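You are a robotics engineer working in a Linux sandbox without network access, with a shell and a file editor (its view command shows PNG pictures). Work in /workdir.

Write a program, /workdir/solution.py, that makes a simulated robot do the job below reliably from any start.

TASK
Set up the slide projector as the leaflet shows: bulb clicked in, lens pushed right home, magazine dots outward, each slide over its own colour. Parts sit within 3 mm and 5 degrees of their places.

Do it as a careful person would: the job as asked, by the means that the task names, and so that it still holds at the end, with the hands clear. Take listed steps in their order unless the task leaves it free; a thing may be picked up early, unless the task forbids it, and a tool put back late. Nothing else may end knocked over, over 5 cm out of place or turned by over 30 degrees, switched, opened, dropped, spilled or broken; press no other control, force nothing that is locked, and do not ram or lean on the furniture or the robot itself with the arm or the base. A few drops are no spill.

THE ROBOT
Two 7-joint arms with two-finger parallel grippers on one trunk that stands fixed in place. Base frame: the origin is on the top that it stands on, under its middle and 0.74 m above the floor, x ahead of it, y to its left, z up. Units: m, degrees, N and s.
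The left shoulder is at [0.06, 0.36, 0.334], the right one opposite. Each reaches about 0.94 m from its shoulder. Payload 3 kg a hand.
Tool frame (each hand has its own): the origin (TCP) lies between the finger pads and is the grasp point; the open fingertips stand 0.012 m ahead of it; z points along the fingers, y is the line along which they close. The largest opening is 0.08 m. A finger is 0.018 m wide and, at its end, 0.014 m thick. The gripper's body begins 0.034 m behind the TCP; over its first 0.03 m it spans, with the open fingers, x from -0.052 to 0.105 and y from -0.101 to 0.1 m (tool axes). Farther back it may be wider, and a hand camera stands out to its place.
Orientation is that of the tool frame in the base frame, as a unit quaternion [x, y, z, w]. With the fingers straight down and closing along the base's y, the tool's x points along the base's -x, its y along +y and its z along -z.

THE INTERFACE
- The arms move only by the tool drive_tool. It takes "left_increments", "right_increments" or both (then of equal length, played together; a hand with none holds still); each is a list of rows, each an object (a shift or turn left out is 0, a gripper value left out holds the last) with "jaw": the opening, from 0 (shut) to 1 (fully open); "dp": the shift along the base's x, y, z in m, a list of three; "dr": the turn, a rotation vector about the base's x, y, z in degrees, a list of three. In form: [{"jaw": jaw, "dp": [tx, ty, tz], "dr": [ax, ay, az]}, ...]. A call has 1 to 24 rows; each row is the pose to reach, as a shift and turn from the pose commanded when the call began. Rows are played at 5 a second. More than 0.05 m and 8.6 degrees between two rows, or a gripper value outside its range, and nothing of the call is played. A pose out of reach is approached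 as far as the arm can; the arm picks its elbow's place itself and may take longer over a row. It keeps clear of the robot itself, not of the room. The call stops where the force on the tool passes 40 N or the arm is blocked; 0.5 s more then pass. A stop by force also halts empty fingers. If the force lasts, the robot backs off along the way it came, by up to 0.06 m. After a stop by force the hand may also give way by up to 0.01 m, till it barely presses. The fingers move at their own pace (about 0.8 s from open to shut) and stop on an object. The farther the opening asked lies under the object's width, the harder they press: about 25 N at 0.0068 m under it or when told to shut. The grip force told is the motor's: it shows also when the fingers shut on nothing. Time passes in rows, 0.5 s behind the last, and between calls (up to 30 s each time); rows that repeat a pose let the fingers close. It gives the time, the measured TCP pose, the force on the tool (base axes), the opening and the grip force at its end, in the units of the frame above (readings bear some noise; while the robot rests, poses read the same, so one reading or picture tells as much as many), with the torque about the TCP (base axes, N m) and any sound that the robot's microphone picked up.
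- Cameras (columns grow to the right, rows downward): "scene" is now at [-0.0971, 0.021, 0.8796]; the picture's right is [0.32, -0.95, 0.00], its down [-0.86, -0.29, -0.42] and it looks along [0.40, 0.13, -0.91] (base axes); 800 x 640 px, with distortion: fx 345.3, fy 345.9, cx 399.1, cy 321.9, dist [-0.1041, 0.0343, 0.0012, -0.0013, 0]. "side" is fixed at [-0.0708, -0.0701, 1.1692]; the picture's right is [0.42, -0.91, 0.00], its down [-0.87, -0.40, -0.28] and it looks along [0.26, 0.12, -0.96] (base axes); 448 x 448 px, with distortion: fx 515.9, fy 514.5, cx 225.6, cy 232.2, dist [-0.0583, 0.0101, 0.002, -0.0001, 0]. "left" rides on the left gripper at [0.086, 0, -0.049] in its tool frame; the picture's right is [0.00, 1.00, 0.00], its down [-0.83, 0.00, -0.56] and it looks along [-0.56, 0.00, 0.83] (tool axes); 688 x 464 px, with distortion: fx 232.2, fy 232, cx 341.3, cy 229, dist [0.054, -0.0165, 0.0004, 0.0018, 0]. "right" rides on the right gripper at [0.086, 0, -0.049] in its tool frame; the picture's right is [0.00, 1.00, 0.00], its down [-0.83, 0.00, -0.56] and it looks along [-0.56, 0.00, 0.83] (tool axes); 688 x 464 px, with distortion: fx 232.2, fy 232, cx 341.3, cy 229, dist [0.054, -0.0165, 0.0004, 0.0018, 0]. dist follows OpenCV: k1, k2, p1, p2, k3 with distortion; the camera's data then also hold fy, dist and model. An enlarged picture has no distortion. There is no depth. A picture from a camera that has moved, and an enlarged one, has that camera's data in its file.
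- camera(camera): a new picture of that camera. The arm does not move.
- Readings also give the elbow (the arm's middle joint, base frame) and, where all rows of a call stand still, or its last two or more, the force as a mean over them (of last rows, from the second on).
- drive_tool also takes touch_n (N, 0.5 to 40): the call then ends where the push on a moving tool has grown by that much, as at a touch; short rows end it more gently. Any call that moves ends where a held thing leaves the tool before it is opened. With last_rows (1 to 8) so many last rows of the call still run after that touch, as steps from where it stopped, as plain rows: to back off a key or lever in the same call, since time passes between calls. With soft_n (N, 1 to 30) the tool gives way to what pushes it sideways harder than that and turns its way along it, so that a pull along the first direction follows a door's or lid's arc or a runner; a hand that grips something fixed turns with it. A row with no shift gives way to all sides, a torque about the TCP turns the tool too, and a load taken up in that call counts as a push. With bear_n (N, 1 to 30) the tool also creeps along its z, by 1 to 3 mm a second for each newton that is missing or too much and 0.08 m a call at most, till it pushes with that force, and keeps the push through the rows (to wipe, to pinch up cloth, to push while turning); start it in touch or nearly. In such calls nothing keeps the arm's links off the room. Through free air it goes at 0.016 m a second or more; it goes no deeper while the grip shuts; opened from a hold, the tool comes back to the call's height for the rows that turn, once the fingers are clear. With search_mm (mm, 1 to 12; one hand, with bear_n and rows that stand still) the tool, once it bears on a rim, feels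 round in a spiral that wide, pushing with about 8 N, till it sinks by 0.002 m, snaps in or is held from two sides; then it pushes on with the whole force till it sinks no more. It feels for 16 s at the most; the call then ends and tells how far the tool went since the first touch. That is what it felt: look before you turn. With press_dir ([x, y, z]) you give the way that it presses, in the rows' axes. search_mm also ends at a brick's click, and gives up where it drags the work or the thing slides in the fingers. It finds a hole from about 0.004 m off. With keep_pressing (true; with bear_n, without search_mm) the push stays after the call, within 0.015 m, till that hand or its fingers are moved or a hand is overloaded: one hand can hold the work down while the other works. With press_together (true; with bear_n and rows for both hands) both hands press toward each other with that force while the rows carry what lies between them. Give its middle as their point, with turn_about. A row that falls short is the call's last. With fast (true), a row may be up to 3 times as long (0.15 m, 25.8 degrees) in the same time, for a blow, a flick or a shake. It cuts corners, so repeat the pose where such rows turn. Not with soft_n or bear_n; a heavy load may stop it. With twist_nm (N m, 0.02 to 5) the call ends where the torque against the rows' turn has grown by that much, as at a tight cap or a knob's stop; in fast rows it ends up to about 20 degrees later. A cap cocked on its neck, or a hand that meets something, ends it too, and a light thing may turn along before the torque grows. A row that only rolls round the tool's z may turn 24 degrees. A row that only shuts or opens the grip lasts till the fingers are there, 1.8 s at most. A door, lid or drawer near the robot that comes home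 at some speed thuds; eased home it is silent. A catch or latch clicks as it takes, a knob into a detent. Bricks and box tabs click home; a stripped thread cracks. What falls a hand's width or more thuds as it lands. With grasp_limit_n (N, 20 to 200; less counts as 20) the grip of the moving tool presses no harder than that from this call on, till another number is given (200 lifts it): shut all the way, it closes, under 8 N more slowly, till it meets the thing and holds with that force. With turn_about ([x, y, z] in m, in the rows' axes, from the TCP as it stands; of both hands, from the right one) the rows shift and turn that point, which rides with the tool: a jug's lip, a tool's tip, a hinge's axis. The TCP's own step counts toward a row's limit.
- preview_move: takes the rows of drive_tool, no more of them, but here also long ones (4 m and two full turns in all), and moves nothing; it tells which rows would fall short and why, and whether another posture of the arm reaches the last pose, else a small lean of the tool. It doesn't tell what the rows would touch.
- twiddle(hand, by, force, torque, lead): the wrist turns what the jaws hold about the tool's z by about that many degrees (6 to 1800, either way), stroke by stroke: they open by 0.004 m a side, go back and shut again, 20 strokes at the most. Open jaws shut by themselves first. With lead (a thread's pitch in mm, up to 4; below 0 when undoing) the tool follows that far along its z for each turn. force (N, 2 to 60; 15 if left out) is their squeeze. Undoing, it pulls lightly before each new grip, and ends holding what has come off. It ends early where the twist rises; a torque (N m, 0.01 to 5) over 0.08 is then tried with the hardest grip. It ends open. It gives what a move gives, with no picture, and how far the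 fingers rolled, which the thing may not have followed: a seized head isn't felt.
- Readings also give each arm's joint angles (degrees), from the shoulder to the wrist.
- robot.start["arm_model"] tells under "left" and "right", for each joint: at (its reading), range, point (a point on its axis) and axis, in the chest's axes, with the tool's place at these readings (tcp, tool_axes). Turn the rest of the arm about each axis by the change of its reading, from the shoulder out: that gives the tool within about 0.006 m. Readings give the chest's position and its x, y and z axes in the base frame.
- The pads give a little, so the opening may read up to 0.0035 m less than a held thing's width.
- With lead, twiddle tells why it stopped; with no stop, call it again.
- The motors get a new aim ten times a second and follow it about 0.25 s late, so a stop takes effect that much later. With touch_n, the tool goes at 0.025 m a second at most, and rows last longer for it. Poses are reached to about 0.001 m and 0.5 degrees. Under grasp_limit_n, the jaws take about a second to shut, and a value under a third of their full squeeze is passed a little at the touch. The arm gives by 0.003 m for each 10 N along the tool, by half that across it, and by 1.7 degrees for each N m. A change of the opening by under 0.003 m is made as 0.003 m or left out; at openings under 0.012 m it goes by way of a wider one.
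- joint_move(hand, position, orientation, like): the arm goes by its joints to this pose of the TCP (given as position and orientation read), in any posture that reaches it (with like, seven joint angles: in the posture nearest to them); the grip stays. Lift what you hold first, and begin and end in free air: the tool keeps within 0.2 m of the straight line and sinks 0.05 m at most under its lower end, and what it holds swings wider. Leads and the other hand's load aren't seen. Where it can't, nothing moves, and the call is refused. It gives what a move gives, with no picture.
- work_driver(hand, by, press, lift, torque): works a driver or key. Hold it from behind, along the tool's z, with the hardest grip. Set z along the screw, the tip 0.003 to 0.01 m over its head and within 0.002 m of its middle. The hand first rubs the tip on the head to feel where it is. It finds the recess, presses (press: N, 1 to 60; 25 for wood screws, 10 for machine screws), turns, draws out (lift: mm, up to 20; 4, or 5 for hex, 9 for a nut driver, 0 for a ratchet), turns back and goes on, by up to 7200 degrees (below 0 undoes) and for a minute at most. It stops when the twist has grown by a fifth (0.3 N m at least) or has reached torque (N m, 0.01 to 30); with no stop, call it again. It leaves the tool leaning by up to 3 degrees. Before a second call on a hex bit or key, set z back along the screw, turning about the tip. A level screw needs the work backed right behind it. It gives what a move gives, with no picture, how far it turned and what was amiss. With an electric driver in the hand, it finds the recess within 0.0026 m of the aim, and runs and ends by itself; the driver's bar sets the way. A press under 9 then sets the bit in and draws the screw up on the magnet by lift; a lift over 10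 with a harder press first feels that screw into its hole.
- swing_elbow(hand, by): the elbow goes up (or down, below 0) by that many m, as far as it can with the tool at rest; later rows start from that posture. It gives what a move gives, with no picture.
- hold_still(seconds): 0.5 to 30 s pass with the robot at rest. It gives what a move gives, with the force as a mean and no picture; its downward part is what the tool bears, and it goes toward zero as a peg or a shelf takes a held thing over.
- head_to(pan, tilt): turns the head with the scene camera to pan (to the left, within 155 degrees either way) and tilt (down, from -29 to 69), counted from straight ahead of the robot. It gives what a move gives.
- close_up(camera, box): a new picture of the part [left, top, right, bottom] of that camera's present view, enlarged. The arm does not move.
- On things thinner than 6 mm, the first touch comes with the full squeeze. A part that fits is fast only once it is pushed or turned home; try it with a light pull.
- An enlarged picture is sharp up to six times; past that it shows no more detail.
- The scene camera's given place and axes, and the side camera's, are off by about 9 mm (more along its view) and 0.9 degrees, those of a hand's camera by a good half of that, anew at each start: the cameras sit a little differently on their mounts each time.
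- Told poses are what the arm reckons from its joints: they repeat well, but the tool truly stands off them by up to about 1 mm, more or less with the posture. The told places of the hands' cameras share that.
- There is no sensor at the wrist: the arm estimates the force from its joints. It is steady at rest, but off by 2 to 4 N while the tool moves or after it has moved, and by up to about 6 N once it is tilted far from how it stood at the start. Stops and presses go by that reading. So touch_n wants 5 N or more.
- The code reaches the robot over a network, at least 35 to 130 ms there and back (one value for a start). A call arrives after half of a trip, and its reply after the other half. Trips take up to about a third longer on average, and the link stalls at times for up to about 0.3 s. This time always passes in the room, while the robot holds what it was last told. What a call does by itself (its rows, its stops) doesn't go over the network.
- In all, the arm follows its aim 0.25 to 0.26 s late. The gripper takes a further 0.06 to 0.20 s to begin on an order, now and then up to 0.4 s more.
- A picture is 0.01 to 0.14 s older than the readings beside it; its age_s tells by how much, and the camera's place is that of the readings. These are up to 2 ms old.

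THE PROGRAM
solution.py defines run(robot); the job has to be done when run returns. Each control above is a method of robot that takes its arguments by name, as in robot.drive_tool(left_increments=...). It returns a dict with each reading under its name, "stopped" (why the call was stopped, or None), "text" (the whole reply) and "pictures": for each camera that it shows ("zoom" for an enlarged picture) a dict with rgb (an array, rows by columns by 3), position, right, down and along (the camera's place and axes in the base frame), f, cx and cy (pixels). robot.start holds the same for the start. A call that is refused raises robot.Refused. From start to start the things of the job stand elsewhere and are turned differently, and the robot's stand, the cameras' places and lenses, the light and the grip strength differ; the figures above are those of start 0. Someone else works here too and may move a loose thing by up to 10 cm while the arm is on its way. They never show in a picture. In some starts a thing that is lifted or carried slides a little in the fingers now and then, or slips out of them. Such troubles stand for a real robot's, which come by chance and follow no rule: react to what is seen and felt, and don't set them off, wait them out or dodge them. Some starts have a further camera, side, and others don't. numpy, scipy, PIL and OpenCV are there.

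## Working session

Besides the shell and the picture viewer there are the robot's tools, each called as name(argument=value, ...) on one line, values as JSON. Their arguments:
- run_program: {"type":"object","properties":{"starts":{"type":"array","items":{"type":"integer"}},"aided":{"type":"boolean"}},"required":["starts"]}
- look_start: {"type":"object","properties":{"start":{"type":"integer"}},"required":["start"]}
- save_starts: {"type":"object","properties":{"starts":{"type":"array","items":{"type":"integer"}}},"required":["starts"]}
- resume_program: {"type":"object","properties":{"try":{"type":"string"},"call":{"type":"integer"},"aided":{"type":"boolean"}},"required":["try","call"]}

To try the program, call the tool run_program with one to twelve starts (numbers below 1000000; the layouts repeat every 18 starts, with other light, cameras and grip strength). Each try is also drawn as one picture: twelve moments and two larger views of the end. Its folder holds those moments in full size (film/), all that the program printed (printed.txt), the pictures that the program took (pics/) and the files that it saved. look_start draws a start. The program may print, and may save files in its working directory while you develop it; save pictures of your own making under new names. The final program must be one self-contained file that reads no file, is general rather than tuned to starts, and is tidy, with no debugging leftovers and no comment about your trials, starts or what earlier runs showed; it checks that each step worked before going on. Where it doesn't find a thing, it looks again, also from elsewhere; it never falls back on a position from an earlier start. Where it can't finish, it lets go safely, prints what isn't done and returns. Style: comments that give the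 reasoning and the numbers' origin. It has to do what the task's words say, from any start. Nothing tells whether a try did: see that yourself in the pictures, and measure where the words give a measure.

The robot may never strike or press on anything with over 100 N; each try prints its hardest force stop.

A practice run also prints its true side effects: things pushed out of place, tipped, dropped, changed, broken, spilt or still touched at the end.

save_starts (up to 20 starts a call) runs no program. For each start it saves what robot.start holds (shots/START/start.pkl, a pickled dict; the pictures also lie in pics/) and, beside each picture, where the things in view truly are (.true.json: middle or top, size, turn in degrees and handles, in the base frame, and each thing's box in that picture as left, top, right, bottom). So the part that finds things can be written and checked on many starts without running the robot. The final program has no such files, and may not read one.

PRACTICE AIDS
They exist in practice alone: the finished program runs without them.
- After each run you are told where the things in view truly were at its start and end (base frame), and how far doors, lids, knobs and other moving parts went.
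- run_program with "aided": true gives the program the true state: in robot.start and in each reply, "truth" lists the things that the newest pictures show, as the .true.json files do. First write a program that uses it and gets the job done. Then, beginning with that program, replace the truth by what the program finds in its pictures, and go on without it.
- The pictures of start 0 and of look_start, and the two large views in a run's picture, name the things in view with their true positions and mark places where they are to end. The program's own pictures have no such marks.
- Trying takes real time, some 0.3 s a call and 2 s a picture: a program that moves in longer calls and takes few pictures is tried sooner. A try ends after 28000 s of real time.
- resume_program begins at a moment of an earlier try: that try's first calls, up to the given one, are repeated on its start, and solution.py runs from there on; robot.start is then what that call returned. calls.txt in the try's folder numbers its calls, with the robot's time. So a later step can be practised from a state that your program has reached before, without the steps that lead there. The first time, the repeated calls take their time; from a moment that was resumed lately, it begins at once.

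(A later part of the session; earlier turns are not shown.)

```bash
cd /workdir && cat src/edges.py src/parts.py
```

```text
# ---------------------------------------------------------------- fitting a part's edges to pictures
class Shape:
    """A part as the camera sees it: points on its edges, and convex solids that hide what lies behind.

    Each point has the edge's direction, the normals of the two faces that meet there, a radius if the edge
    is rounded, and a tone. A rounded edge, and a cylinder's flank, show only as an outline. The tone says
    how the part differs from whatever lies beyond its outline (see Shot.channels); 0 stands for unknown.
    Its spots are points that show a colour from whichever side. All sizes are given in mm.
    """

    def __init__(self, spacing=2.0):
        self.spacing, self.rows, self.solids, self.spots, self.key = spacing, [], [], {}, None

    def paint(self, colour, *limits):
        """Spots all through a box; "not red" marks where the red has to end. The first box is what to look for."""
        ranges = [np.linspace(a, b, min(int(abs(b - a) / 6) + 1, 5)) for a, b in zip(limits[::2], limits[1::2])]
        spots = np.array(list(itertools.product(*ranges))) / 1000
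        self.spots[colour] = np.vstack([self.spots.get(colour, spots[:0]), spots])
        self.key = self.key or (colour, spots.mean(0))

    def edge(self, points, along, normal1, normal2, radius=0.0, tone=(0, 0, 0), outline=False):
        points = np.atleast_2d(points) / 1000
        for side in (1, -1) if radius else (0,):
            columns = [along, normal1, normal2, tone, [radius / 1000, side, outline]]
            self.rows.append(np.hstack([points] + [np.broadcast_to(c, points.shape) for c in columns]))

    def line(self, a, b, *args, **kwargs):
        a, b = np.array(a, float), np.array(b, float)
        n = max(1, int(round(np.linalg.norm(b - a) / self.spacing)))
        self.edge(a + (np.arange(n)[:, None] + 0.5) / n * (b - a), unit(b - a), *args, **kwargs)

    def solid(self, corners):
        planes = ConvexHull(np.array(corners, float) / 1000).equations
        self.solids.append(np.unique(planes.round(7), axis=0))

    def block(self, x0, x1, y0, y1, z0, z1, radius=0.0, edges=True, **kwargs):
        low, high = np.minimum([x0, y0, z0], [x1, y1, z1]), np.maximum([x0, y0, z0], [x1, y1, z1])
        middle, half = (low + high) / 2, (high - low) / 2 - radius
        self.solid([middle + s * (half + radius * axis) for s in SIGNS for axis in np.eye(3)])
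        for i, j, k in ((0, 1, 2), (1, 2, 0), (2, 0, 1)) if edges else ():
            for s in SIGNS[SIGNS[:, i] < 0]:
                n1, n2 = np.eye(3)[j] * s[j], np.eye(3)[k] * s[k]
                a = middle + s * half
                self.line(a, a + 2 * half * np.eye(3)[i], n1, n2, radius, **kwargs)

    def bar(self, section, start, end, axes, ends=True, **kwargs):
        """A convex section (a, b) drawn out from start to end; axes names the axes of a, b and the length."""
        A = np.eye(3)[["xyz".index(c) for c in axes]]
        section = np.array(section, float)
        self.solid([np.append(p, c) @ A for p in section for c in (start, end)])
        sides = np.roll(section, -1, 0) - section
        normals = unit(sides[:, ::-1] * [1, -1])
        normals *= np.sign((normals * (section - section.mean(0))).sum(1))[:, None]
        normals = np.column_stack([normals, np.zeros(len(section))]) @ A
        for i, p in enumerate(section):
            self.line(np.append(p, start) @ A, np.append(p, end) @ A, normals[i - 1], normals[i], **kwargs)
            for c, way in ((start, np.sign(start - end)), (end, np.sign(end - start))) if ends else ():
                self.line(np.append(p, c) @ A, np.append(p + sides[i], c) @ A, normals[i], way * A[2], **kwargs)

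    def ring(self, centre, axis, r, at, normal1, normal2, radius=0.0, **kwargs):
        """A circular edge about an axis; the normals are (outward, along the axis)."""
        u, v, w = np.roll(np.eye(3), -"xyz".index(axis) - 1, 0)
        angle = np.linspace(0, 2 * np.pi, max(8, int(2 * np.pi * r / self.spacing)), endpoint=False)[:, None]
        out = np.cos(angle) * u + np.sin(angle) * v
        n1, n2 = (unit(n[0] * out + n[1] * w) for n in (normal1, normal2))
        self.edge(centre + at * w + r * out, np.cross(w, out), n1, n2, radius, **kwargs)
        return centre + at * w + r * out

    def drum(self, centre, axis, r, start, end, rims=(True, True), flanks=True, hides=True, **kwargs):
        u, v, w = np.roll(np.eye(3), -"xyz".index(axis) - 1, 0)
        centre = np.array(centre, float)
        if hides:
            self.solid([centre + c * w + r * (np.cos(a) * u + np.sin(a) * v)
                        for a in np.arange(16) * np.pi / 8 for c in (start, end)])
        if flanks:
            self.line(centre + start * w, centre + end * w, [0, 0, 0], [0, 0, 0], r, **kwargs)
        for shown, at, way in zip(rims, (start, end), (-1, 1)):
            if shown:
                self.ring(centre, axis, r, at, (1, 0), (0, way), **kwargs)

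    def seen_from(self, eye):
        """Edge points as seen from eye, their directions, outward normals and tones, and which of them show."""
        rows = np.vstack(self.rows)
        points, along, n1, n2, tone = (rows[:, i:i + 3] for i in range(0, 15, 3))
        radius, side, outline = rows[:, 15:].T
        view = eye - points
        across = view - (view * along).sum(1)[:, None] * along
        distance = np.maximum(np.linalg.norm(across, axis=1), 1e-6)
        across /= distance[:, None]
        lean = np.minimum(radius / distance, 1)[:, None]
        out = lean * across + np.sqrt(1 - lean ** 2) * side[:, None] * np.cross(along, across)
        front1, front2 = (n1 * view).sum(1) > 0, (n2 * view).sum(1) > 0
        rounded = radius > 0
        shows = np.where(rounded, ((out * n1).sum(1) >= 0) & ((out * n2).sum(1) >= 0),
                         np.where(outline > 0, front1 != front2, front1 | front2))
        shows &= distance > 0.25 * np.linalg.norm(view, axis=1)  # an edge seen end-on tells nothing
        points = points + radius[:, None] * out
        shows[shows] = ~hidden(points[shows], eye, self.solids)
        tone = tone * (rounded | (front1 != front2))[:, None]
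        return points, along, np.where(rounded[:, None], out, n1 + n2), tone, shows


def hidden(points, eye, solids, skin=0.0003):
    """Which points have a convex solid between them and the eye; a solid's skin doesn't hide."""
    out = np.zeros(len(points), bool)
    for planes in solids:
        here = points @ planes[:, :3].T + planes[:, 3] + skin
        there = planes[:, :3] @ eye + planes[:, 3] + skin
        with np.errstate(divide="ignore", invalid="ignore"):
            cross = here / (here - there)
        enter = np.where(here > 0, np.where(there > 0, 2, cross), 0).max(1)
        leave = np.where((there > 0) & (here <= 0), cross, 1).min(1)
        out |= enter < leave
    return out


def box_solids(boxes):
    """Boxes as convex solids."""
    return [np.column_stack([n, -n @ T[:3, 3] - np.tile(half, 2)])
            for T, half in boxes for n in [np.vstack([T[:3, :3].T, -T[:3, :3].T])]]


def told_pose(picture):
    return squared(pose(picture["position"], np.array([picture["right"], picture["down"], picture["along"]]).T))


class Shot:
    """An enlarged picture (these have no distortion) and where it was taken from."""

    def __init__(self, picture, T):
        self.pose = T
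        self.rgb = np.asarray(picture["rgb"])
        self.f, self.centre = picture["f"], np.array([picture["cx"], picture["cy"]])
        self.size = np.array(self.rgb.shape[1::-1])
        self.boxes, self.balls = [], np.zeros((0, 4))  # the robot's own parts, which may be in the way
        r, g, b = np.moveaxis(np.log(cv2.GaussianBlur(self.rgb.astype(np.float32), (0, 0), 0.8) + 30), -1, 0)
        # Brightness, warmth and greenness. Shade changes only the first, so the two others weigh more.
        self.channels = np.dstack([(r + g + b) / 3, (r - b) * 1.2, (g - (r + b) / 2) * 1.5])

    @property
    def eye(self):
        return self.pose[:3, 3]

    def project(self, points):
        local = ((points - self.eye).reshape(-1, 3) @ self.pose[:3, :3]).reshape(np.shape(points))
        return local[..., :2] / np.maximum(local[..., 2:], 1e-4) * self.f + self.centre

    def rays(self, pixels):
        xy = (np.asarray(pixels, float) - self.centre) / self.f
        return np.concatenate([xy, np.ones_like(xy[..., :1])], -1) @ self.pose[:3, :3].T

    def on_level(self, pixels, z):
        """Where the pixels' rays meet the level z."""
        rays = self.rays(pixels)
        return self.eye + rays * ((z - self.eye[2]) / np.minimum(rays[..., 2], -1e-3))[..., None]

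    def sees(self, points, screens=(), border=4):
        pixels = self.project(points)
        ok = ((pixels > border) & (pixels < self.size - 1 - border)).all(1)
        ok[ok] = ~hidden(points[ok], self.eye, box_solids(self.boxes) + list(screens))
        if len(self.balls):
            way = points - self.eye
            to_ball = self.balls[:, :3] - self.eye
            s = np.clip(way @ to_ball.T / (way ** 2).sum(1)[:, None], 0, 1)
            miss = np.linalg.norm(s[..., None] * way[:, None] - to_ball, axis=-1)
            ok &= (miss > self.balls[:, 3]).all(1)
        return ok

    def sample(self, image, pixels):
        flat = pixels.reshape(-1, pixels.shape[-2], 2).astype(np.float32)
        values = cv2.remap(image, flat[..., 0], flat[..., 1], cv2.INTER_LINEAR, borderMode=cv2.BORDER_REPLICATE)
        return values.reshape(pixels.shape[:-1] + image.shape[2:])


class Marks:
    """For each visible edge point of a posed shape: the picture's best edges across it, within `reach` (m)."""

    def __init__(self, shape, T, shot, reach, screens=(), most=900):
        points, along, outward, tone, shows = shape.seen_from(apply(inv(T), shot.eye))
        self.expected = shows.sum()
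        shows[shows] = shot.sees(apply(T, points[shows]), screens)
        self.index = np.nonzero(shows)[0]
        if len(self.index) > most:
            self.index = self.index[np.linspace(0, len(self.index) - 1, most).astype(int)]
        self.shot, self.points, self.share = shot, points[self.index], shows.sum() / max(self.expected, 1)
        along, outward, tone = along[self.index], outward[self.index], tone[self.index]
        self.pixels = shot.project(apply(T, self.points))
        if not len(self.index):
            return
        tangent = unit(shot.project(apply(T, self.points + 1e-4 * along)) - self.pixels + 1e-12)
        self.normal = tangent[:, ::-1] * [1, -1]
        beyond = shot.project(apply(T, self.points + 1e-4 * outward)) - self.pixels
        self.normal *= np.where((beyond * self.normal).sum(1) < 0, -1, 1)[:, None]
        self.scale = shot.f / np.median(apply(inv(shot.pose) @ T, self.points)[:, 2])  # pixels for a metre
        n = int(np.ceil(max(reach * self.scale, 3))) + 2
        across = self.pixels[:, None] + np.arange(-n, n + 1)[:, None] * self.normal[:, None]
        profile = np.mean([shot.sample(shot.channels, across + s * tangent[:, None]) for s in range(-4, 5, 2)], 0)
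        step = profile[:, :-2] - profile[:, 2:]
        slope = np.linalg.norm(step, axis=-1)
        left, middle, right = slope[:, :-2], slope[:, 1:-1], slope[:, 2:]
        # Any clear edge counts about the same; a step of 0.06 (a few grey levels) counts half.
        strength = np.where((middle > left) & (middle >= right), middle ** 2 / (middle ** 2 + 0.06 ** 2), 0)
        strength *= np.where((step[:, 1:-1] * tone[:, None]).sum(-1) < 0, 0.1, 1)
        offset = np.arange(-n + 2, n - 1) + 0.5 * (left - right) / np.minimum(left - 2 * middle + right, -1e-9)
        best = np.argsort(-strength, 1)[:, :6]
        self.strength = np.take_along_axis(strength, best, 1)
        self.offset = np.where(self.strength > 0, np.take_along_axis(offset, best, 1), 1e3)

    def shifts(self, T):
        """How far each point moves across its edge, in pixels, if the part stands at T."""
        return ((self.shot.project(apply(T, self.points)) - self.pixels) * self.normal).sum(1)

    def slopes(self, T, axes):
        """The points' shifts for each metre along, and radian about, these axes (a pose in the shape's frame)."""
        return np.stack([self.shifts(T @ axes @ twist(d * 1e-6) @ inv(axes)) * 1e6 for d in np.eye(6)], 1)

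    def width(self, blur):
        return max(blur * self.scale, 0.8)

    def agreement(self, shifts, blur):
        """For each point and edge, 0 to 1: how well that edge of the picture lies within about `blur` (m) of it."""
        return self.strength / (1 + ((self.offset - shifts[:, None]) / self.width(blur)) ** 2) ** 2

    def scores(self, moves, slopes, blur):
        """The summed agreement for many moves at once, from some 200 of the points."""
        every = len(self.index) // 200 + 1
        shifts = np.float32(moves @ slopes[::every].T / self.width(blur))
        best = np.zeros_like(shifts)
        for strength, offset in zip(np.float32(self.strength[::every].T), np.float32(self.offset[::every].T / self.width(blur))):
            np.maximum(best, strength / np.square(1 + np.square(offset - shifts)), out=best)
        return best.mean(1) * len(self.index)


def fit(shape, T, shots, spread, reach, screens=(), axes=None, blur=0.00025, seed=0):
    """Move a shape until its edges lie on the pictures' edges.

    spread is how far the true pose may be from T, in m and degrees, along and about the given axes (a pose;
    the base's axes through the shape's origin if left out); reach is how far the edges are sought. Gives the
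    pose, the share of the visible edge points that found an edge there, and the share that was in view.
    """
    spread = np.append(spread[:3], np.radians(spread[3:])) + 1e-7
    prior = pose(T[:3, 3]) if axes is None else axes
    axes = inv(T) @ prior
    rng = np.random.default_rng(seed)

    def departure(T):
        D = inv(prior) @ T @ axes
        return np.append(D[:3, 3], Rotation.from_matrix(D[:3, :3]).as_rotvec())

    for stage in range(4):
        marks = [m for m in (Marks(shape, T, s, reach, screens) for s in shots) if len(m.index) >= 8]
        if not marks:
            return T, 0.0, 0.0
        slopes = [m.slopes(T, axes) for m in marks]
        count = sum(len(m.index) for m in marks)
        move, start = np.zeros(6), departure(T)
        if stage == 0 and reach > 0.001:
            # Parallel edges make false fits, so try many poses at once and close in on the best few.
            leverage = np.sqrt(np.mean(np.vstack([(J / m.scale) ** 2 for J, m in zip(slopes, marks)]), 0))
            step, kept = np.minimum(spread, 0.4 * reach / (leverage + 1e-9)), np.zeros((1, 6))
            for narrow in (1, 0.45, 0.2, 0.1):
                tries = np.vstack([kept, kept[rng.integers(len(kept), size=500)] + rng.normal(size=(500, 6)) * step * narrow])
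                score = sum(m.scores(tries, J, max(reach * narrow * 0.25, blur)) for J, m in zip(slopes, marks)) / count
                kept = tries[np.argsort(0.002 * (((tries + start) / spread) ** 2).sum(1) - score)[:12]]
            move = kept[0]
        for width in (2.5, 2, 1.5, 1, 1, 1) if stage < 2 else (1, 1, 1):
            H, g = np.diag(spread ** -2.0), -(move + start) / spread ** 2
            for J, m in zip(slopes, marks):
                shifts = J @ move
                w = m.agreement(shifts, blur * width)
                pull = (w * (m.offset - shifts[:, None])).sum(1) / (w.sum(1) + 1e-9)
                # Neighbouring points err alike, so ten of them count as one measurement.
                w = w.max(1) / m.width(blur) ** 2 * 0.1
                H += (J.T * w) @ J
                g += J.T @ (w * pull)
            move = move + np.linalg.solve(H, g)
        T = squared(T @ axes @ twist(move) @ inv(axes))
        reach = max(reach / 3, 4 * blur)
    found = sum(m.agreement(J @ move, 2 * blur).max(1).sum() for J, m in zip(slopes, marks)) / count
    return T, found, max(m.share for m in marks)


# ---------------------------------------------------------------- the parts
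# All sizes are in mm. They were measured by fitting these edge models to enlarged pictures.
X, Y, Z = np.eye(3)
O = np.zeros(3)
DARK, WARM, COOL = (-1, 0, 0), (0, 1, 0), (0, -1, 0)  # tones, against the wood


def fingers_shape(width):
    """The fingers' clearest lines as the hand's own camera sees them, in the tool frame."""
    s = Shape(0.7)
    for side in (1, -1):
        for a, b in (((9, 9.3, -5), (9, 9.3, 7)), ((9, 14.26, -5), (9, 14.15, 7)), ((9, 1.5, 9.5), (9, 12.5, 9.5)),
                     ((-9, 1.5, -5.4), (-9, 6.5, -5.4)), ((8, 7.96, -6), (-8, 7.96, -6)),
                     ((9.2, 16.08, -7), (9.2, 24.5, -20)), ((9.2, 8.58, -7), (9.2, 15.4, -18)),
                     ((-9.2, 8.6, -7), (-9.2, 14.5, -18))):
            s.line(*((np.array([a, b]) + Y * width * 500) * [1, side, 1]), X, X)
    return s


def feet_shape():
    """The outline of the arms' foot plates on the table, as the head's camera sees it."""
    outline = [(72, 0), (69, 20), (60.5, 37.5), (48, 52.5), (34.5, 62.5), (24, 69.5), (15, 83), (9, 90), (3, 94), (-5, 94),
               (-135, 68), (-146, 51), (-152, 33), (-154.5, 15), (-154.5, -15), (-152, -33), (-146, -51), (-135, -70)]
    s = Shape(3.0)
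    for foot in FOOT.values():
        points = [foot * 1000 + [x, -y * np.sign(foot[1]), 0] for x, y in outline]
            s.line(a, b, Z, Z)
    return s


AXIS_Y, AXIS_Z = 42, 84  # the projector's optical axis, in its frame: x toward the lens, z up from the table
SOCKET_X, CONDENSER_X, FILTER_X, TRAY_Y = -93, -54, -18, -54
PITCH = 22  # of the magazine's slots and dots


def projector_shape():
    s = Shape()
    s.block(-125, 125, -95, 95, -10, 50, 6)
    s.block(-113, 3, AXIS_Y - 36, AXIS_Y + 36, 47, 58.2, 2.5)
    s.block(-113, 3, AXIS_Y - 36, AXIS_Y + 36, 50, 51, outline=True)
    socket = np.array([SOCKET_X, AXIS_Y, 0])
    s.drum(socket, "z", 13, 58, 70, hides=False)
    s.drum(socket, "z", 13, 58, 66.5, rims=(False, False), flanks=False)
    s.ring(socket, "z", 8.2, 70, (0, 1), (-1, 1))
    for side in (1, -1):
        for x, half in ((CONDENSER_X, 8.4), (FILTER_X, 5.9)):
            back = [(30.5, 58), (30.5, 83.8), (28.6, 83.8), (26.4, 80.4), (26.4, 58)]
            s.bar([(AXIS_Y + side * y, z) for y, z in back], x - half, x + half, "yzx")
            for way in (1, -1):
                cheek = [(0, 58), (0, 83.8), (0.8, 83.8), (3, 80.4), (3, 58)]
                s.bar([(x + way * (half - d), z) for d, z in cheek], AXIS_Y + side * 20.2, AXIS_Y + side * 26.4, "xzy")
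        wall = [(0, 50), (0, 59), (2.2, 59), (4.1, 56.6), (4.1, 50)]
        s.bar([(side * (64 - d), z) for d, z in wall], TRAY_Y - 34.2, TRAY_Y + 34.2, "xzy")
        s.bar([(TRAY_Y + side * (34.2 - d), z) for d, z in wall], -60, 60, "yzx", ends=False)
    s.block(14, 36, AXIS_Y - 34, AXIS_Y + 34, 45, 118, 3)
    s.block(13.7, 15, AXIS_Y - 17, AXIS_Y + 17, 72, 96)
    barrel = np.array([0, AXIS_Y, AXIS_Z])
    s.drum(barrel, "x", 24.5, 36, 78, rims=(False, True), hides=False)
    s.drum(barrel, "x", 24.5, 36, 73.5, rims=(False, False), flanks=False)
    s.ring(barrel, "x", 20.5, 78, (0, 1), (-1, 1))
    s.ring(barrel, "x", 18.5, 76, (-1, 1), (-1, 0))
    # Only what shows whether or not the parts are in.
    s.paint("enamel", 75, 117, -87, 5, 50, 50)
    s.paint("enamel", -117, -75, -87, -5, 50, 50)
    s.paint("enamel", 10, 117, 87, 87, 50, 50)
    for way in (1, -1):
        s.paint("not enamel", way * 150, way * 150, -80, 0, 25, 25)
        s.paint("not enamel", 10, 110, way * 120, way * 120, 25, 25)
    return s


PROJECTOR_BOXES = ([box(-125, 125, -95, 95, 0, 50), box(-113, 3, 6, 78, 50, 58), box(-106, -80, 29, 55, 58, 70),
                    box(14, 36, 8, 76, 50, 118), box(36, 78, 17.5, 66.5, 50, 100), box(36, 78, 26, 58, 100, 108.5),
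                    box(-64, 64, -88.2, -84, 50, 59), box(-64, 64, -24, -19.8, 50, 59),
                    box(-64, -60, -84, -24, 50, 59), box(60, 64, -84, -24, 50, 59)]
                   + [box(x - half, x + half, AXIS_Y + side * 20, AXIS_Y + side * 30.5, 58, 84)
                      for x, half in ((CONDENSER_X, 8.4), (FILTER_X, 5.9)) for side in (1, -1)])


def bulb_shape():
    """Along z: base, flange, glass, cap."""
    s = Shape(1.0)
    s.drum(O, "z", 7.8, -27.6, -17.6, rims=(True, False))
    s.ring(O, "z", 6.9, -28.5, (0, -1), (1, -1))
    s.drum(O, "z", 12.2, -17.6, -12.6)
    s.drum(O, "z", 13.9, -8, 20, rims=(False, False), tone=COOL)
    s.ring(O, "z", 13.9, 18.2, (1, 0), (1, 0))
    s.ring(O, "z", 7, 20, (1, 0), (0, 1), 6.8, tone=COOL)
    s.paint("brass", -3, 3, -3, 3, -25, -18)
    s.paint("black", -4, 4, -4, 4, 24, 24)
    s.paint("glass", -7, 7, -7, 7, -2, 10)
    return s


def lens_shape():
    """Along z: the tube, then the ribbed ring with the glass in its end."""
    s = Shape(1.5)
    s.drum(O, "z", 18, -34.5, 4)
    s.ring(O, "z", 16.5, -36, (0, -1), (1, -1))
    s.drum(O, "z", 22.8, 4, 34.8)
    s.ring(O, "z", 17.8, 35.8, (0, 1), (0, 1))
    s.paint("black", -13, 13, -13, 13, 14, 28)
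    s.paint("steel", -8, 8, -8, 8, -28, -12)
    for way in (1, -1):
        s.paint("not black", 0, 0, way * 42, way * 42, 10, 30)
        s.paint("not steel", 0, 0, way * 35, way * 35, -30, -10)
    return s


def plate_shape(colour, thickness, side, rounding, glass=0.0):
    """A square frame, x across it."""
    s = Shape(1.0)
    s.paint(colour, 0, 0, -22, 22, side / 2 - 1.5, side / 2 - 1.5)
    s.paint("not " + colour, 0, 0, -22, 22, side / 2 + 8, side / 2 + 8)
    for way in (1, -1):
        s.paint(colour, 0, 0, way * (side / 2 - 2), way * (side / 2 - 2), 20 if colour == "grey" else 4, 20)
        s.paint("not " + colour, way * (thickness / 2 + 5), way * (thickness / 2 + 5), -18, 18, side / 2 + 3, side / 2 + 3)
    s.block(-thickness / 2, thickness / 2, -side / 2, side / 2, -side / 2, side / 2, rounding)
    # Seen edge-on, only its corners tell where it lies in its plane, so they get many points.
    for y, z in SIGNS[:4, 1:]:
        corner = (y * Y + z * Z) * (side / 2 - 0.3 * rounding)
        s.edge(corner + np.linspace(-1, 1, 12)[:, None] * (thickness / 2 - rounding) * X, X, y * Y, z * Z)
    for way in (1, -1) if glass else ():
        s.ring(O, "x", glass, way * thickness / 2, (0, way), (0, way))
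    return s


def cover_shape():
    s = Shape()
    s.block(-62, 62, -40, 40, 0, 78)
    s.block(-25, 25, -7, 7, 73, 96, 2.5)
    s.paint("black", -18, 18, -3, 3, 91, 91)
    for way in (1, -1):
        s.paint("enamel", way * 42, way * 56, -34, 34, 78, 78)
        s.paint("enamel", -56, 56, way * 34, way * 34, 78, 78)
    return s


def magazine_shape():
    """The dots are on its -y side."""
    s = Shape()
    for k in range(-2, 4):
        back, front = max((k - 1) * PITCH + 2, -59), min(k * PITCH - 2, 59)
        top = ([(back, 26), (back + 2, 28)] if k > -2 else [(back, 28)]) + (
            [(front - 2, 28), (front, 26)] if k < 3 else [(front, 28)])
        s.bar([(back, 0)] + top + [(front, 0)], -26.2, 26.2, "xzy", ends=False)
    for side in (1, -1):
        s.bar([(side * y, z) for y, z in ((29, 0), (29, 28), (27.6, 28), (26.2, 26.2), (26.2, 0))], -59, 59, "yzx")
    s.paint("black", -54, 54, -24, 24, 26, 26)
    for way in (1, -1):
        s.paint("not black", -54, 54, way * 45, way * 45, 14, 14)
        s.paint("not black", way * 75, way * 75, -24, 24, 14, 14)
    return s


def block_shape():
    """The wooden block with a hole for the bulb."""
    s = Shape(2.0)
    s.block(-30, 30, -30, 30, 0, 19)
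    s.ring(O, "z", 8.5, 19, (0, 1), (0, 1))
    s.paint("hole", -3, 3, -3, 3, 19, 19)
    for way in (1, -1):
        s.paint("pine", way * 24, way * 24, -24, 24, 19, 19)
        s.paint("pine", -12, 12, way * 24, way * 24, 19, 19)
    return s


def leaflet_shape():
    """A card folded to a roof, the printed side toward -y."""
    s = Shape(6.0)
    s.bar([(-96.5, 0), (52, 265), (96.5, 0)], -210, 210, "yzx")
    for z in (10, 50, 90):
        y = -96.5 + z * 148.5 / 265
        s.paint("white", -195, 195, y, y, z, z)
        s.paint("not wood", -195, 195, y, y, z, z)
    # The wall behind may be as pale as the card, so only the table serves to tell where it ends.
    s.paint("wood", -195, 195, -115, -115, 0, 0)
    s.paint("wood", -230, -230, -90, -70, 0, 0)
    s.paint("wood", 230, 230, -90, -70, 0, 0)
    return s
```

```bash
cd /workdir && cat devtail.py lg.sh build.py; ls runs | tail -12; wc -l runs/024_start*/log.txt; grep -n -i "setback\|stopped\|unlike" runs/024_start{4,6,9,10}/log.txt | cut -c1-220 | head -70
```

```text
# ================================================================ development harness
import pickle, time, sys, re
np.set_printoptions(precision=3, suppress=True, linewidth=200)
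NAMES = {'slide projector': 'projector', 'condenser lens': 'condenser', 'lamp house cover': 'cover', 'projection lens': 'lens', 'slide magazine': 'magazine', 'projector bulb': 'bulb'}
import builtins
LOG = open('log.txt', 'w')
def print(*a):
    builtins.print(*a, file=LOG, flush=True)
    if str(a[0]).startswith(('Setback', 'Not done', 'The proj')): builtins.print(*a)
COUNT = [0]; T0 = time.time()
def overlay(shot, shape, T, screens):
    im = np.ascontiguousarray(shot.rgb[..., ::-1])
    m = Marks(shape, T, shot, 0.001, screens, most=5000)
    if len(m.index):
        for p, a in zip(m.pixels, m.agreement(np.zeros(len(m.index)), 0.0005).max(1)):
            cv2.circle(im, tuple((p * 16).astype(int)), 16, (0, 255, 0) if a > 0.4 else (0, 0, 255), -1, cv2.LINE_AA, 4)
    return im
def truth_pose(t, bulb_yaw=0):
    n = NAMES.get(t['name'], t['name']); c = np.array(t['centre']); T = pose(c) @ turn('z', t['yaw'])
    if n == 'bulb': return n, pose(c) @ turn('z', bulb_yaw) @ turn('y', 90) if t['tilt'] > 45 else pose(c)
    if n == 'lens': return n, T @ turn('y', 90)
    if n in ('condenser', 'heat filter') or n.endswith(' slide'): return n, T
    return n, T @ shift(z=-t['size'][2] / 2)
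_measure = Scout.measure
def measure(self, shot, part, spread, reach, axes=None, blur=0.00025, tries=4, screens=()):
    T0 = self.where(part); who = sys._getframe(1).f_code.co_name
    T, found, share = _measure(self, shot, part, spread, reach, axes, blur, tries, screens)
    if who == 'recognise' and shot.size[0] > 1000: return T, found, share
    screens = self.screens(T0[:3, 3], part) + list(screens)
    COUNT[0] += 1
    name = 'f%03d_%s' % (COUNT[0], part.name.replace(' ', '_'))
    cv2.imwrite(name + '.jpg', overlay(shot, part.shape, T, screens))
    pickle.dump(dict(jpg=cv2.imencode('.jpg', shot.rgb, [1, 96])[1], f=shot.f, centre=shot.centre, pose=shot.pose, boxes=shot.boxes, balls=shot.balls, T0=T0, T=T, spread=spread, reach=reach, screens=screens, axes=axes, part=part.name, who=who, found=found, share=share), open(name + '.pkl', 'wb'))
    A = pose(T0[:3, 3]) if axes is None else axes
    D = inv(A) @ T @ inv(T0) @ A
    tr = [truth_pose(t)[1][:3, 3] for t in self.rig.read.get('truth', []) if NAMES.get(t['name'], t['name']) == part.name]
    print('   ', name, who, 'found %.2f share %.2f' % (found, share), 'moved', (D[:3, 3] * 1000).round(1), Rotation.from_matrix(D[:3, :3]).as_rotvec(degrees=True).round(1), 'vs truth' if tr else '', ((T[:3, 3] - tr[0]) * 1000).round(1) if tr else '')
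    return T, found, share
Scout.measure = measure
_do = Rig.do
SKIP = re.compile(r'^(left_|right_|chest|head pan|time:|stops so far|(left|right) joints allow)')
CALLS = [0]
def do(self, control, **a):
    try: r = _do(self, control, **a)
    except Setback as e:
        print('      > REFUSED', control, str(e)[:150]); raise
    if control == 'joint_move' and np.abs(self.angles(a['hand']) - a['like']).max() > 8: print('      > unlike', (self.angles(a['hand']) - a['like']).round())
    if control not in ('close_up', 'preview_move'):
        for l in r.get('text', '').split('\n'):
            if l and not SKIP.match(l):
                print('      >', control, '%.1f' % r.get('time', 0), l.replace('the force on the tool changed by as much as was asked', 'TOUCH').replace("; the commanded pose now lies on the row's line, as far along as the tool got", '')[:200])
    return r
Rig.do = do
def show(x):
    if isinstance(x, Part): return x.name
    if isinstance(x, Visit): return 'visit %.1f %s' % (x.cost, x.angles.round() if x.poses else '')
    if isinstance(x, Grip): return 'grip w%.0f c%.1f' % (x.width * 1000, x.cost)
    if isinstance(x, (str, bool, np.bool_)) or x is None: return str(x)
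    if isinstance(x, float): return '%.3g' % x
    if isinstance(x, tuple): return ' '.join(map(show, x))
    return ''
def trace(cls, name, before=True, after=None):
    f = getattr(cls, name)
    def g(self, *a, **k):
        rig = getattr(self, 'rig', self)
        if before: print('==' if name == 'install' else ' ', name, show(a), 't %.0f real %.0f' % (rig.read['time'], time.time() - T0))
        r = f(self, *a, **k)
        if after: print('  ', name, '->', after(self, r, *a))
        return r
    setattr(cls, name, g)
def surveyed(self, r):
    tr = dict(truth_pose(t) for t in self.rig.read.get('truth', []) if 'yaw' in t)
    return '; '.join('%s %s%s' % (p.name, (self.where(p)[:3, 3] * 1000).round().astype(int), ' d%.0f' % (1000 * apart(self.where(p), tr[p.name])[0]) if p.name in tr else '') for p in self.known() if p.holder is None)
LAST = [None]
def keep(self, r):
    s = r; name = 'o%03d' % COUNT[0]
    pickle.dump(dict(jpg=cv2.imencode('.jpg', s.rgb, [1, 96])[1], f=s.f, centre=s.centre, pose=s.pose, boxes=s.boxes, balls=s.balls, truth=self.read.get('truth')), open(name + '.pkl', 'wb'))
    cv2.imwrite(name + '.jpg', np.ascontiguousarray(s.rgb[..., ::-1]))
    return self.head_aligned
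for n in 'install put_in set_down hand_over clear_way recover inspect look_out show_face'.split(): trace(Job, n)
trace(Job, 'survey', True, surveyed)
trace(Rig, 'overview', False, keep)
for n in 'plan_pick read_dots has_room'.split(): trace(Job, n, False, lambda s, r, *a: show(a[:1]) + ' ' + show(r))
trace(Rig, 'calibrate', False, lambda s, r, h: '%s %s %s' % (h, r, (s.mount[h][:3, 3] * 1000).round(1)))
trace(Job, 'grasp', False, lambda s, r, h, *a: 'width %.1f' % (s.rig.width(h) * 1000))
trace(Job, 'push_home', False, lambda s, r, h, p, l: '%s off %s force %s' % (r, ((inv(s.where(p.home))[:3, :3] @ (s.rig.tool(h) - s.entry_poses(p, l, p.T)[-1])[:3, 3]) * 1000).round(1), s.rig.read[h + '_force']))
#!/bin/bash
# lg.sh run from to
sed -n "$2,$3p" runs/$1/log.txt | sed -e 's/ (the readings are from after the stop)//; s/; the commanded pose is now the measured one//; s/  */ /g' | cut -c1-${4:-170}
import sys,json,glob
mods='head kin room edges parts search rig kit plan scout job'.split()
src=''.join(open(f'src/{m}.py').read() for m in mods)
def load(s): return json.load(open('layouts.json'))[str(s)]
for tail in sys.argv[1:]:
    src+=open(tail).read().replace('%LAYOUT%',repr({s:load(s) for s in range(18)}))
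open('solution.py','w').write(src)
023_start1
023_start2
023_start3
024_start10
024_start11
024_start2
024_start4
024_start6
024_start7
024_start8
024_start9
025_start7
   247 runs/024_start10/log.txt
    30 runs/024_start11/log.txt
   143 runs/024_start2/log.txt
   407 runs/024_start4/log.txt
   429 runs/024_start6/log.txt
    91 runs/024_start7/log.txt
   174 runs/024_start8/log.txt
   218 runs/024_start9/log.txt
  1739 total
runs/024_start4/log.txt:17:      > drive_tool 63.0 stopped in row 8 (left hand): TOUCH
runs/024_start4/log.txt:29:      > drive_tool 106.3 stopped in row 6 (left hand): TOUCH
runs/024_start4/log.txt:31:      > drive_tool 108.2 stopped in row 7 (left hand): TOUCH
runs/024_start4/log.txt:53:      > drive_tool 216.8 stopped in row 8 (right hand): TOUCH
runs/024_start4/log.txt:67:      > drive_tool 257.2 stopped in row 8 (right hand): TOUCH
runs/024_start4/log.txt:81:      > drive_tool 300.8 stopped in row 9 (right hand): TOUCH
runs/024_start4/log.txt:97:      > drive_tool 355.1 stopped in row 6 (left hand): TOUCH
runs/024_start4/log.txt:114:      > drive_tool 405.9 stopped in row 7 (right hand): TOUCH
runs/024_start4/log.txt:122:Setback: the left arm would come too near the robot.
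runs/024_start4/log.txt:158:      > unlike [  4. -16. -17.  13. -11.  -6. -22.]
runs/024_start4/log.txt:161:      > joint_move 516.5 stopped (right hand): the force on the tool passed its limit at 40 N (the readings are from after the stop); the commanded pose is now the measured one
runs/024_start4/log.txt:183:      > joint_move 537.8 stopped (right hand): the force on the tool passed its limit at 40 N (the readings are from after the stop); the commanded pose is now the measured one
runs/024_start4/log.txt:192:Setback: the projector isn't to be seen.
runs/024_start4/log.txt:229:      > drive_tool 589.4 stopped in row 9 (left hand): TOUCH
runs/024_start4/log.txt:261:      > drive_tool 623.5 stopped in row 9 (left hand): TOUCH
runs/024_start4/log.txt:296:      > drive_tool 661.8 stopped in row 8 (left hand): TOUCH
runs/024_start4/log.txt:328:      > drive_tool 697.4 stopped in row 9 (left hand): TOUCH
runs/024_start4/log.txt:398:      > drive_tool 791.4 stopped in row 8 (left hand): TOUCH
runs/024_start6/log.txt:19:      > drive_tool 62.9 stopped in row 6 (right hand): TOUCH
runs/024_start6/log.txt:21:      > drive_tool 65.2 stopped in row 9 (right hand): TOUCH
runs/024_start6/log.txt:35:      > drive_tool 100.4 stopped in row 6 (right hand): TOUCH
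runs/024_start6/log.txt:46:      > drive_tool 144.6 stopped in row 9 (left hand): TOUCH
runs/024_start6/log.txt:60:      > drive_tool 181.8 stopped in row 10 (left hand): TOUCH
runs/024_start6/log.txt:73:      > unlike [ 9. -0. -9.  0. -0. -0. -0.]
runs/024_start6/log.txt:74:      > joint_move 219.6 stopped (right hand): the held thing left the tool; the commanded pose is now the measured one
runs/024_start6/log.txt:75:Setback: the right arm didn't get there: stopped (right hand): the held thing left the tool; the commanded pose is now the measured one.
runs/024_start6/log.txt:86:Setback: the fingers missed the lens.
runs/024_start6/log.txt:93:      > unlike [ 13.  -0. -13.   0.   0.   0.  -0.]
runs/024_start6/log.txt:104:      > drive_tool 320.4 stopped in row 9 (left hand): TOUCH
runs/024_start6/log.txt:116:      > drive_tool 366.8 stopped in row 8 (left hand): TOUCH
runs/024_start6/log.txt:130:      > joint_move 409.9 stopped (right hand): the held thing left the tool; the commanded pose is now the measured one
runs/024_start6/log.txt:131:Setback: the right arm didn't get there: stopped (right hand): the held thing left the tool; the commanded pose is now the measured one.
runs/024_start6/log.txt:156:Setback: the magazine isn't where it was.
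runs/024_start6/log.txt:177:Setback: the magazine isn't where it was.
runs/024_start6/log.txt:195:Setback: the magazine isn't where it was.
runs/024_start6/log.txt:207:Setback: the magazine isn't where it was.
runs/024_start6/log.txt:220:      > joint_move 557.6 stopped (right hand): the force on the tool passed its limit at 40 N (the readings are from after the stop); the commanded pose is now the measured one
runs/024_start6/log.txt:223:      > unlike [ 11.   0. -11.  -0.   0.   0.  -0.]
runs/024_start6/log.txt:226:      > unlike [  8. -21. -15.  19.  -8.  -8. -16.]
runs/024_start6/log.txt:229:      > joint_move 588.2 stopped (right hand): the arm was blocked (hand on something outside); the commanded pose is now the measured one
runs/024_start6/log.txt:249:      > unlike [ 10. -11.   3.  15.  -3.   1.  -3.]
runs/024_start6/log.txt:252:      > joint_move 612.5 stopped (left hand): the arm was blocked (hand on something outside); the commanded pose is now the measured one
runs/024_start6/log.txt:258:      > joint_move 620.8 stopped (right hand): the force on the tool passed its limit at 40 N (the readings are from after the stop); the commanded pose is now the measured one
runs/024_start6/log.txt:260:      > unlike [ 21. -15. -20. -12. -19.  23.  30.]
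runs/024_start6/log.txt:262:      > joint_move 622.2 stopped (right hand): the force on the tool passed its limit at 40 N (the readings are from after the stop); the commanded pose is now the measured one
runs/024_start6/log.txt:263:Setback: the magazine isn't to be seen.
runs/024_start6/log.txt:329:      > unlike [-10. -17.  -3.  24.  -1.  -4.  52.]
runs/024_start6/log.txt:331:      > joint_move 710.8 stopped (right hand): the force on the tool passed its limit at 40 N (the readings are from after the stop); the commanded pose is now the measured one
runs/024_start6/log.txt:333:      > unlike [-3. -9. -1. 14. -0. -7. 37.]
runs/024_start6/log.txt:335:      > joint_move 712.3 stopped (right hand): the force on the tool passed its limit at 48 N (the readings are from after the stop); the commanded pose is now the measured one
runs/024_start6/log.txt:344:Setback: the magazine isn't to be seen.
runs/024_start6/log.txt:376:      > unlike [ 8.  0. -8.  0.  0. -0. -0.]
runs/024_start6/log.txt:426:Setback: the magazine isn't to be seen.
runs/024_start9/log.txt:16:      > unlike [ 8. -0. -8.  0. -0.  0.  0.]
runs/024_start9/log.txt:17:      > drive_tool 66.0 stopped in row 9 (right hand): TOUCH
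runs/024_start9/log.txt:29:      > drive_tool 107.2 stopped in row 7 (right hand): TOUCH
runs/024_start9/log.txt:31:      > drive_tool 109.8 stopped in row 10 (right hand): TOUCH
runs/024_start9/log.txt:46:      > drive_tool 149.8 stopped in row 8 (right hand): TOUCH
runs/024_start9/log.txt:54:      > drive_tool 167.9 stopped in row 7 (right hand): the held thing left the tool; the commanded pose is now the measured one
runs/024_start9/log.txt:55:Setback: the right hand didn't get there: stopped in row 7 (right hand): the held thing left the tool; the commanded pose is now the measured one.
runs/024_start9/log.txt:71:      > drive_tool 216.7 stopped in row 9 (right hand): TOUCH
runs/024_start9/log.txt:85:      > drive_tool 256.7 stopped in row 11 (right hand): TOUCH
runs/024_start9/log.txt:101:      > drive_tool 308.7 stopped in row 8 (left hand): TOUCH
runs/024_start9/log.txt:115:      > unlike [ 11.  -0. -11.   0.   0.  -0.  -0.]
runs/024_start9/log.txt:120:      > drive_tool 373.3 stopped in row 9 (right hand): TOUCH
runs/024_start9/log.txt:129:Setback: the left arm would come too near the robot.
runs/024_start9/log.txt:148:      > drive_tool 464.8 stopped in row 9 (left hand): TOUCH
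runs/024_start9/log.txt:154:Setback: the left arm would come too near the robot.
runs/024_start9/log.txt:175:      > drive_tool 546.0 stopped in row 8 (left hand): TOUCH
runs/024_start9/log.txt:189:      > drive_tool 588.0 stopped in row 9 (left hand): TOUCH
```

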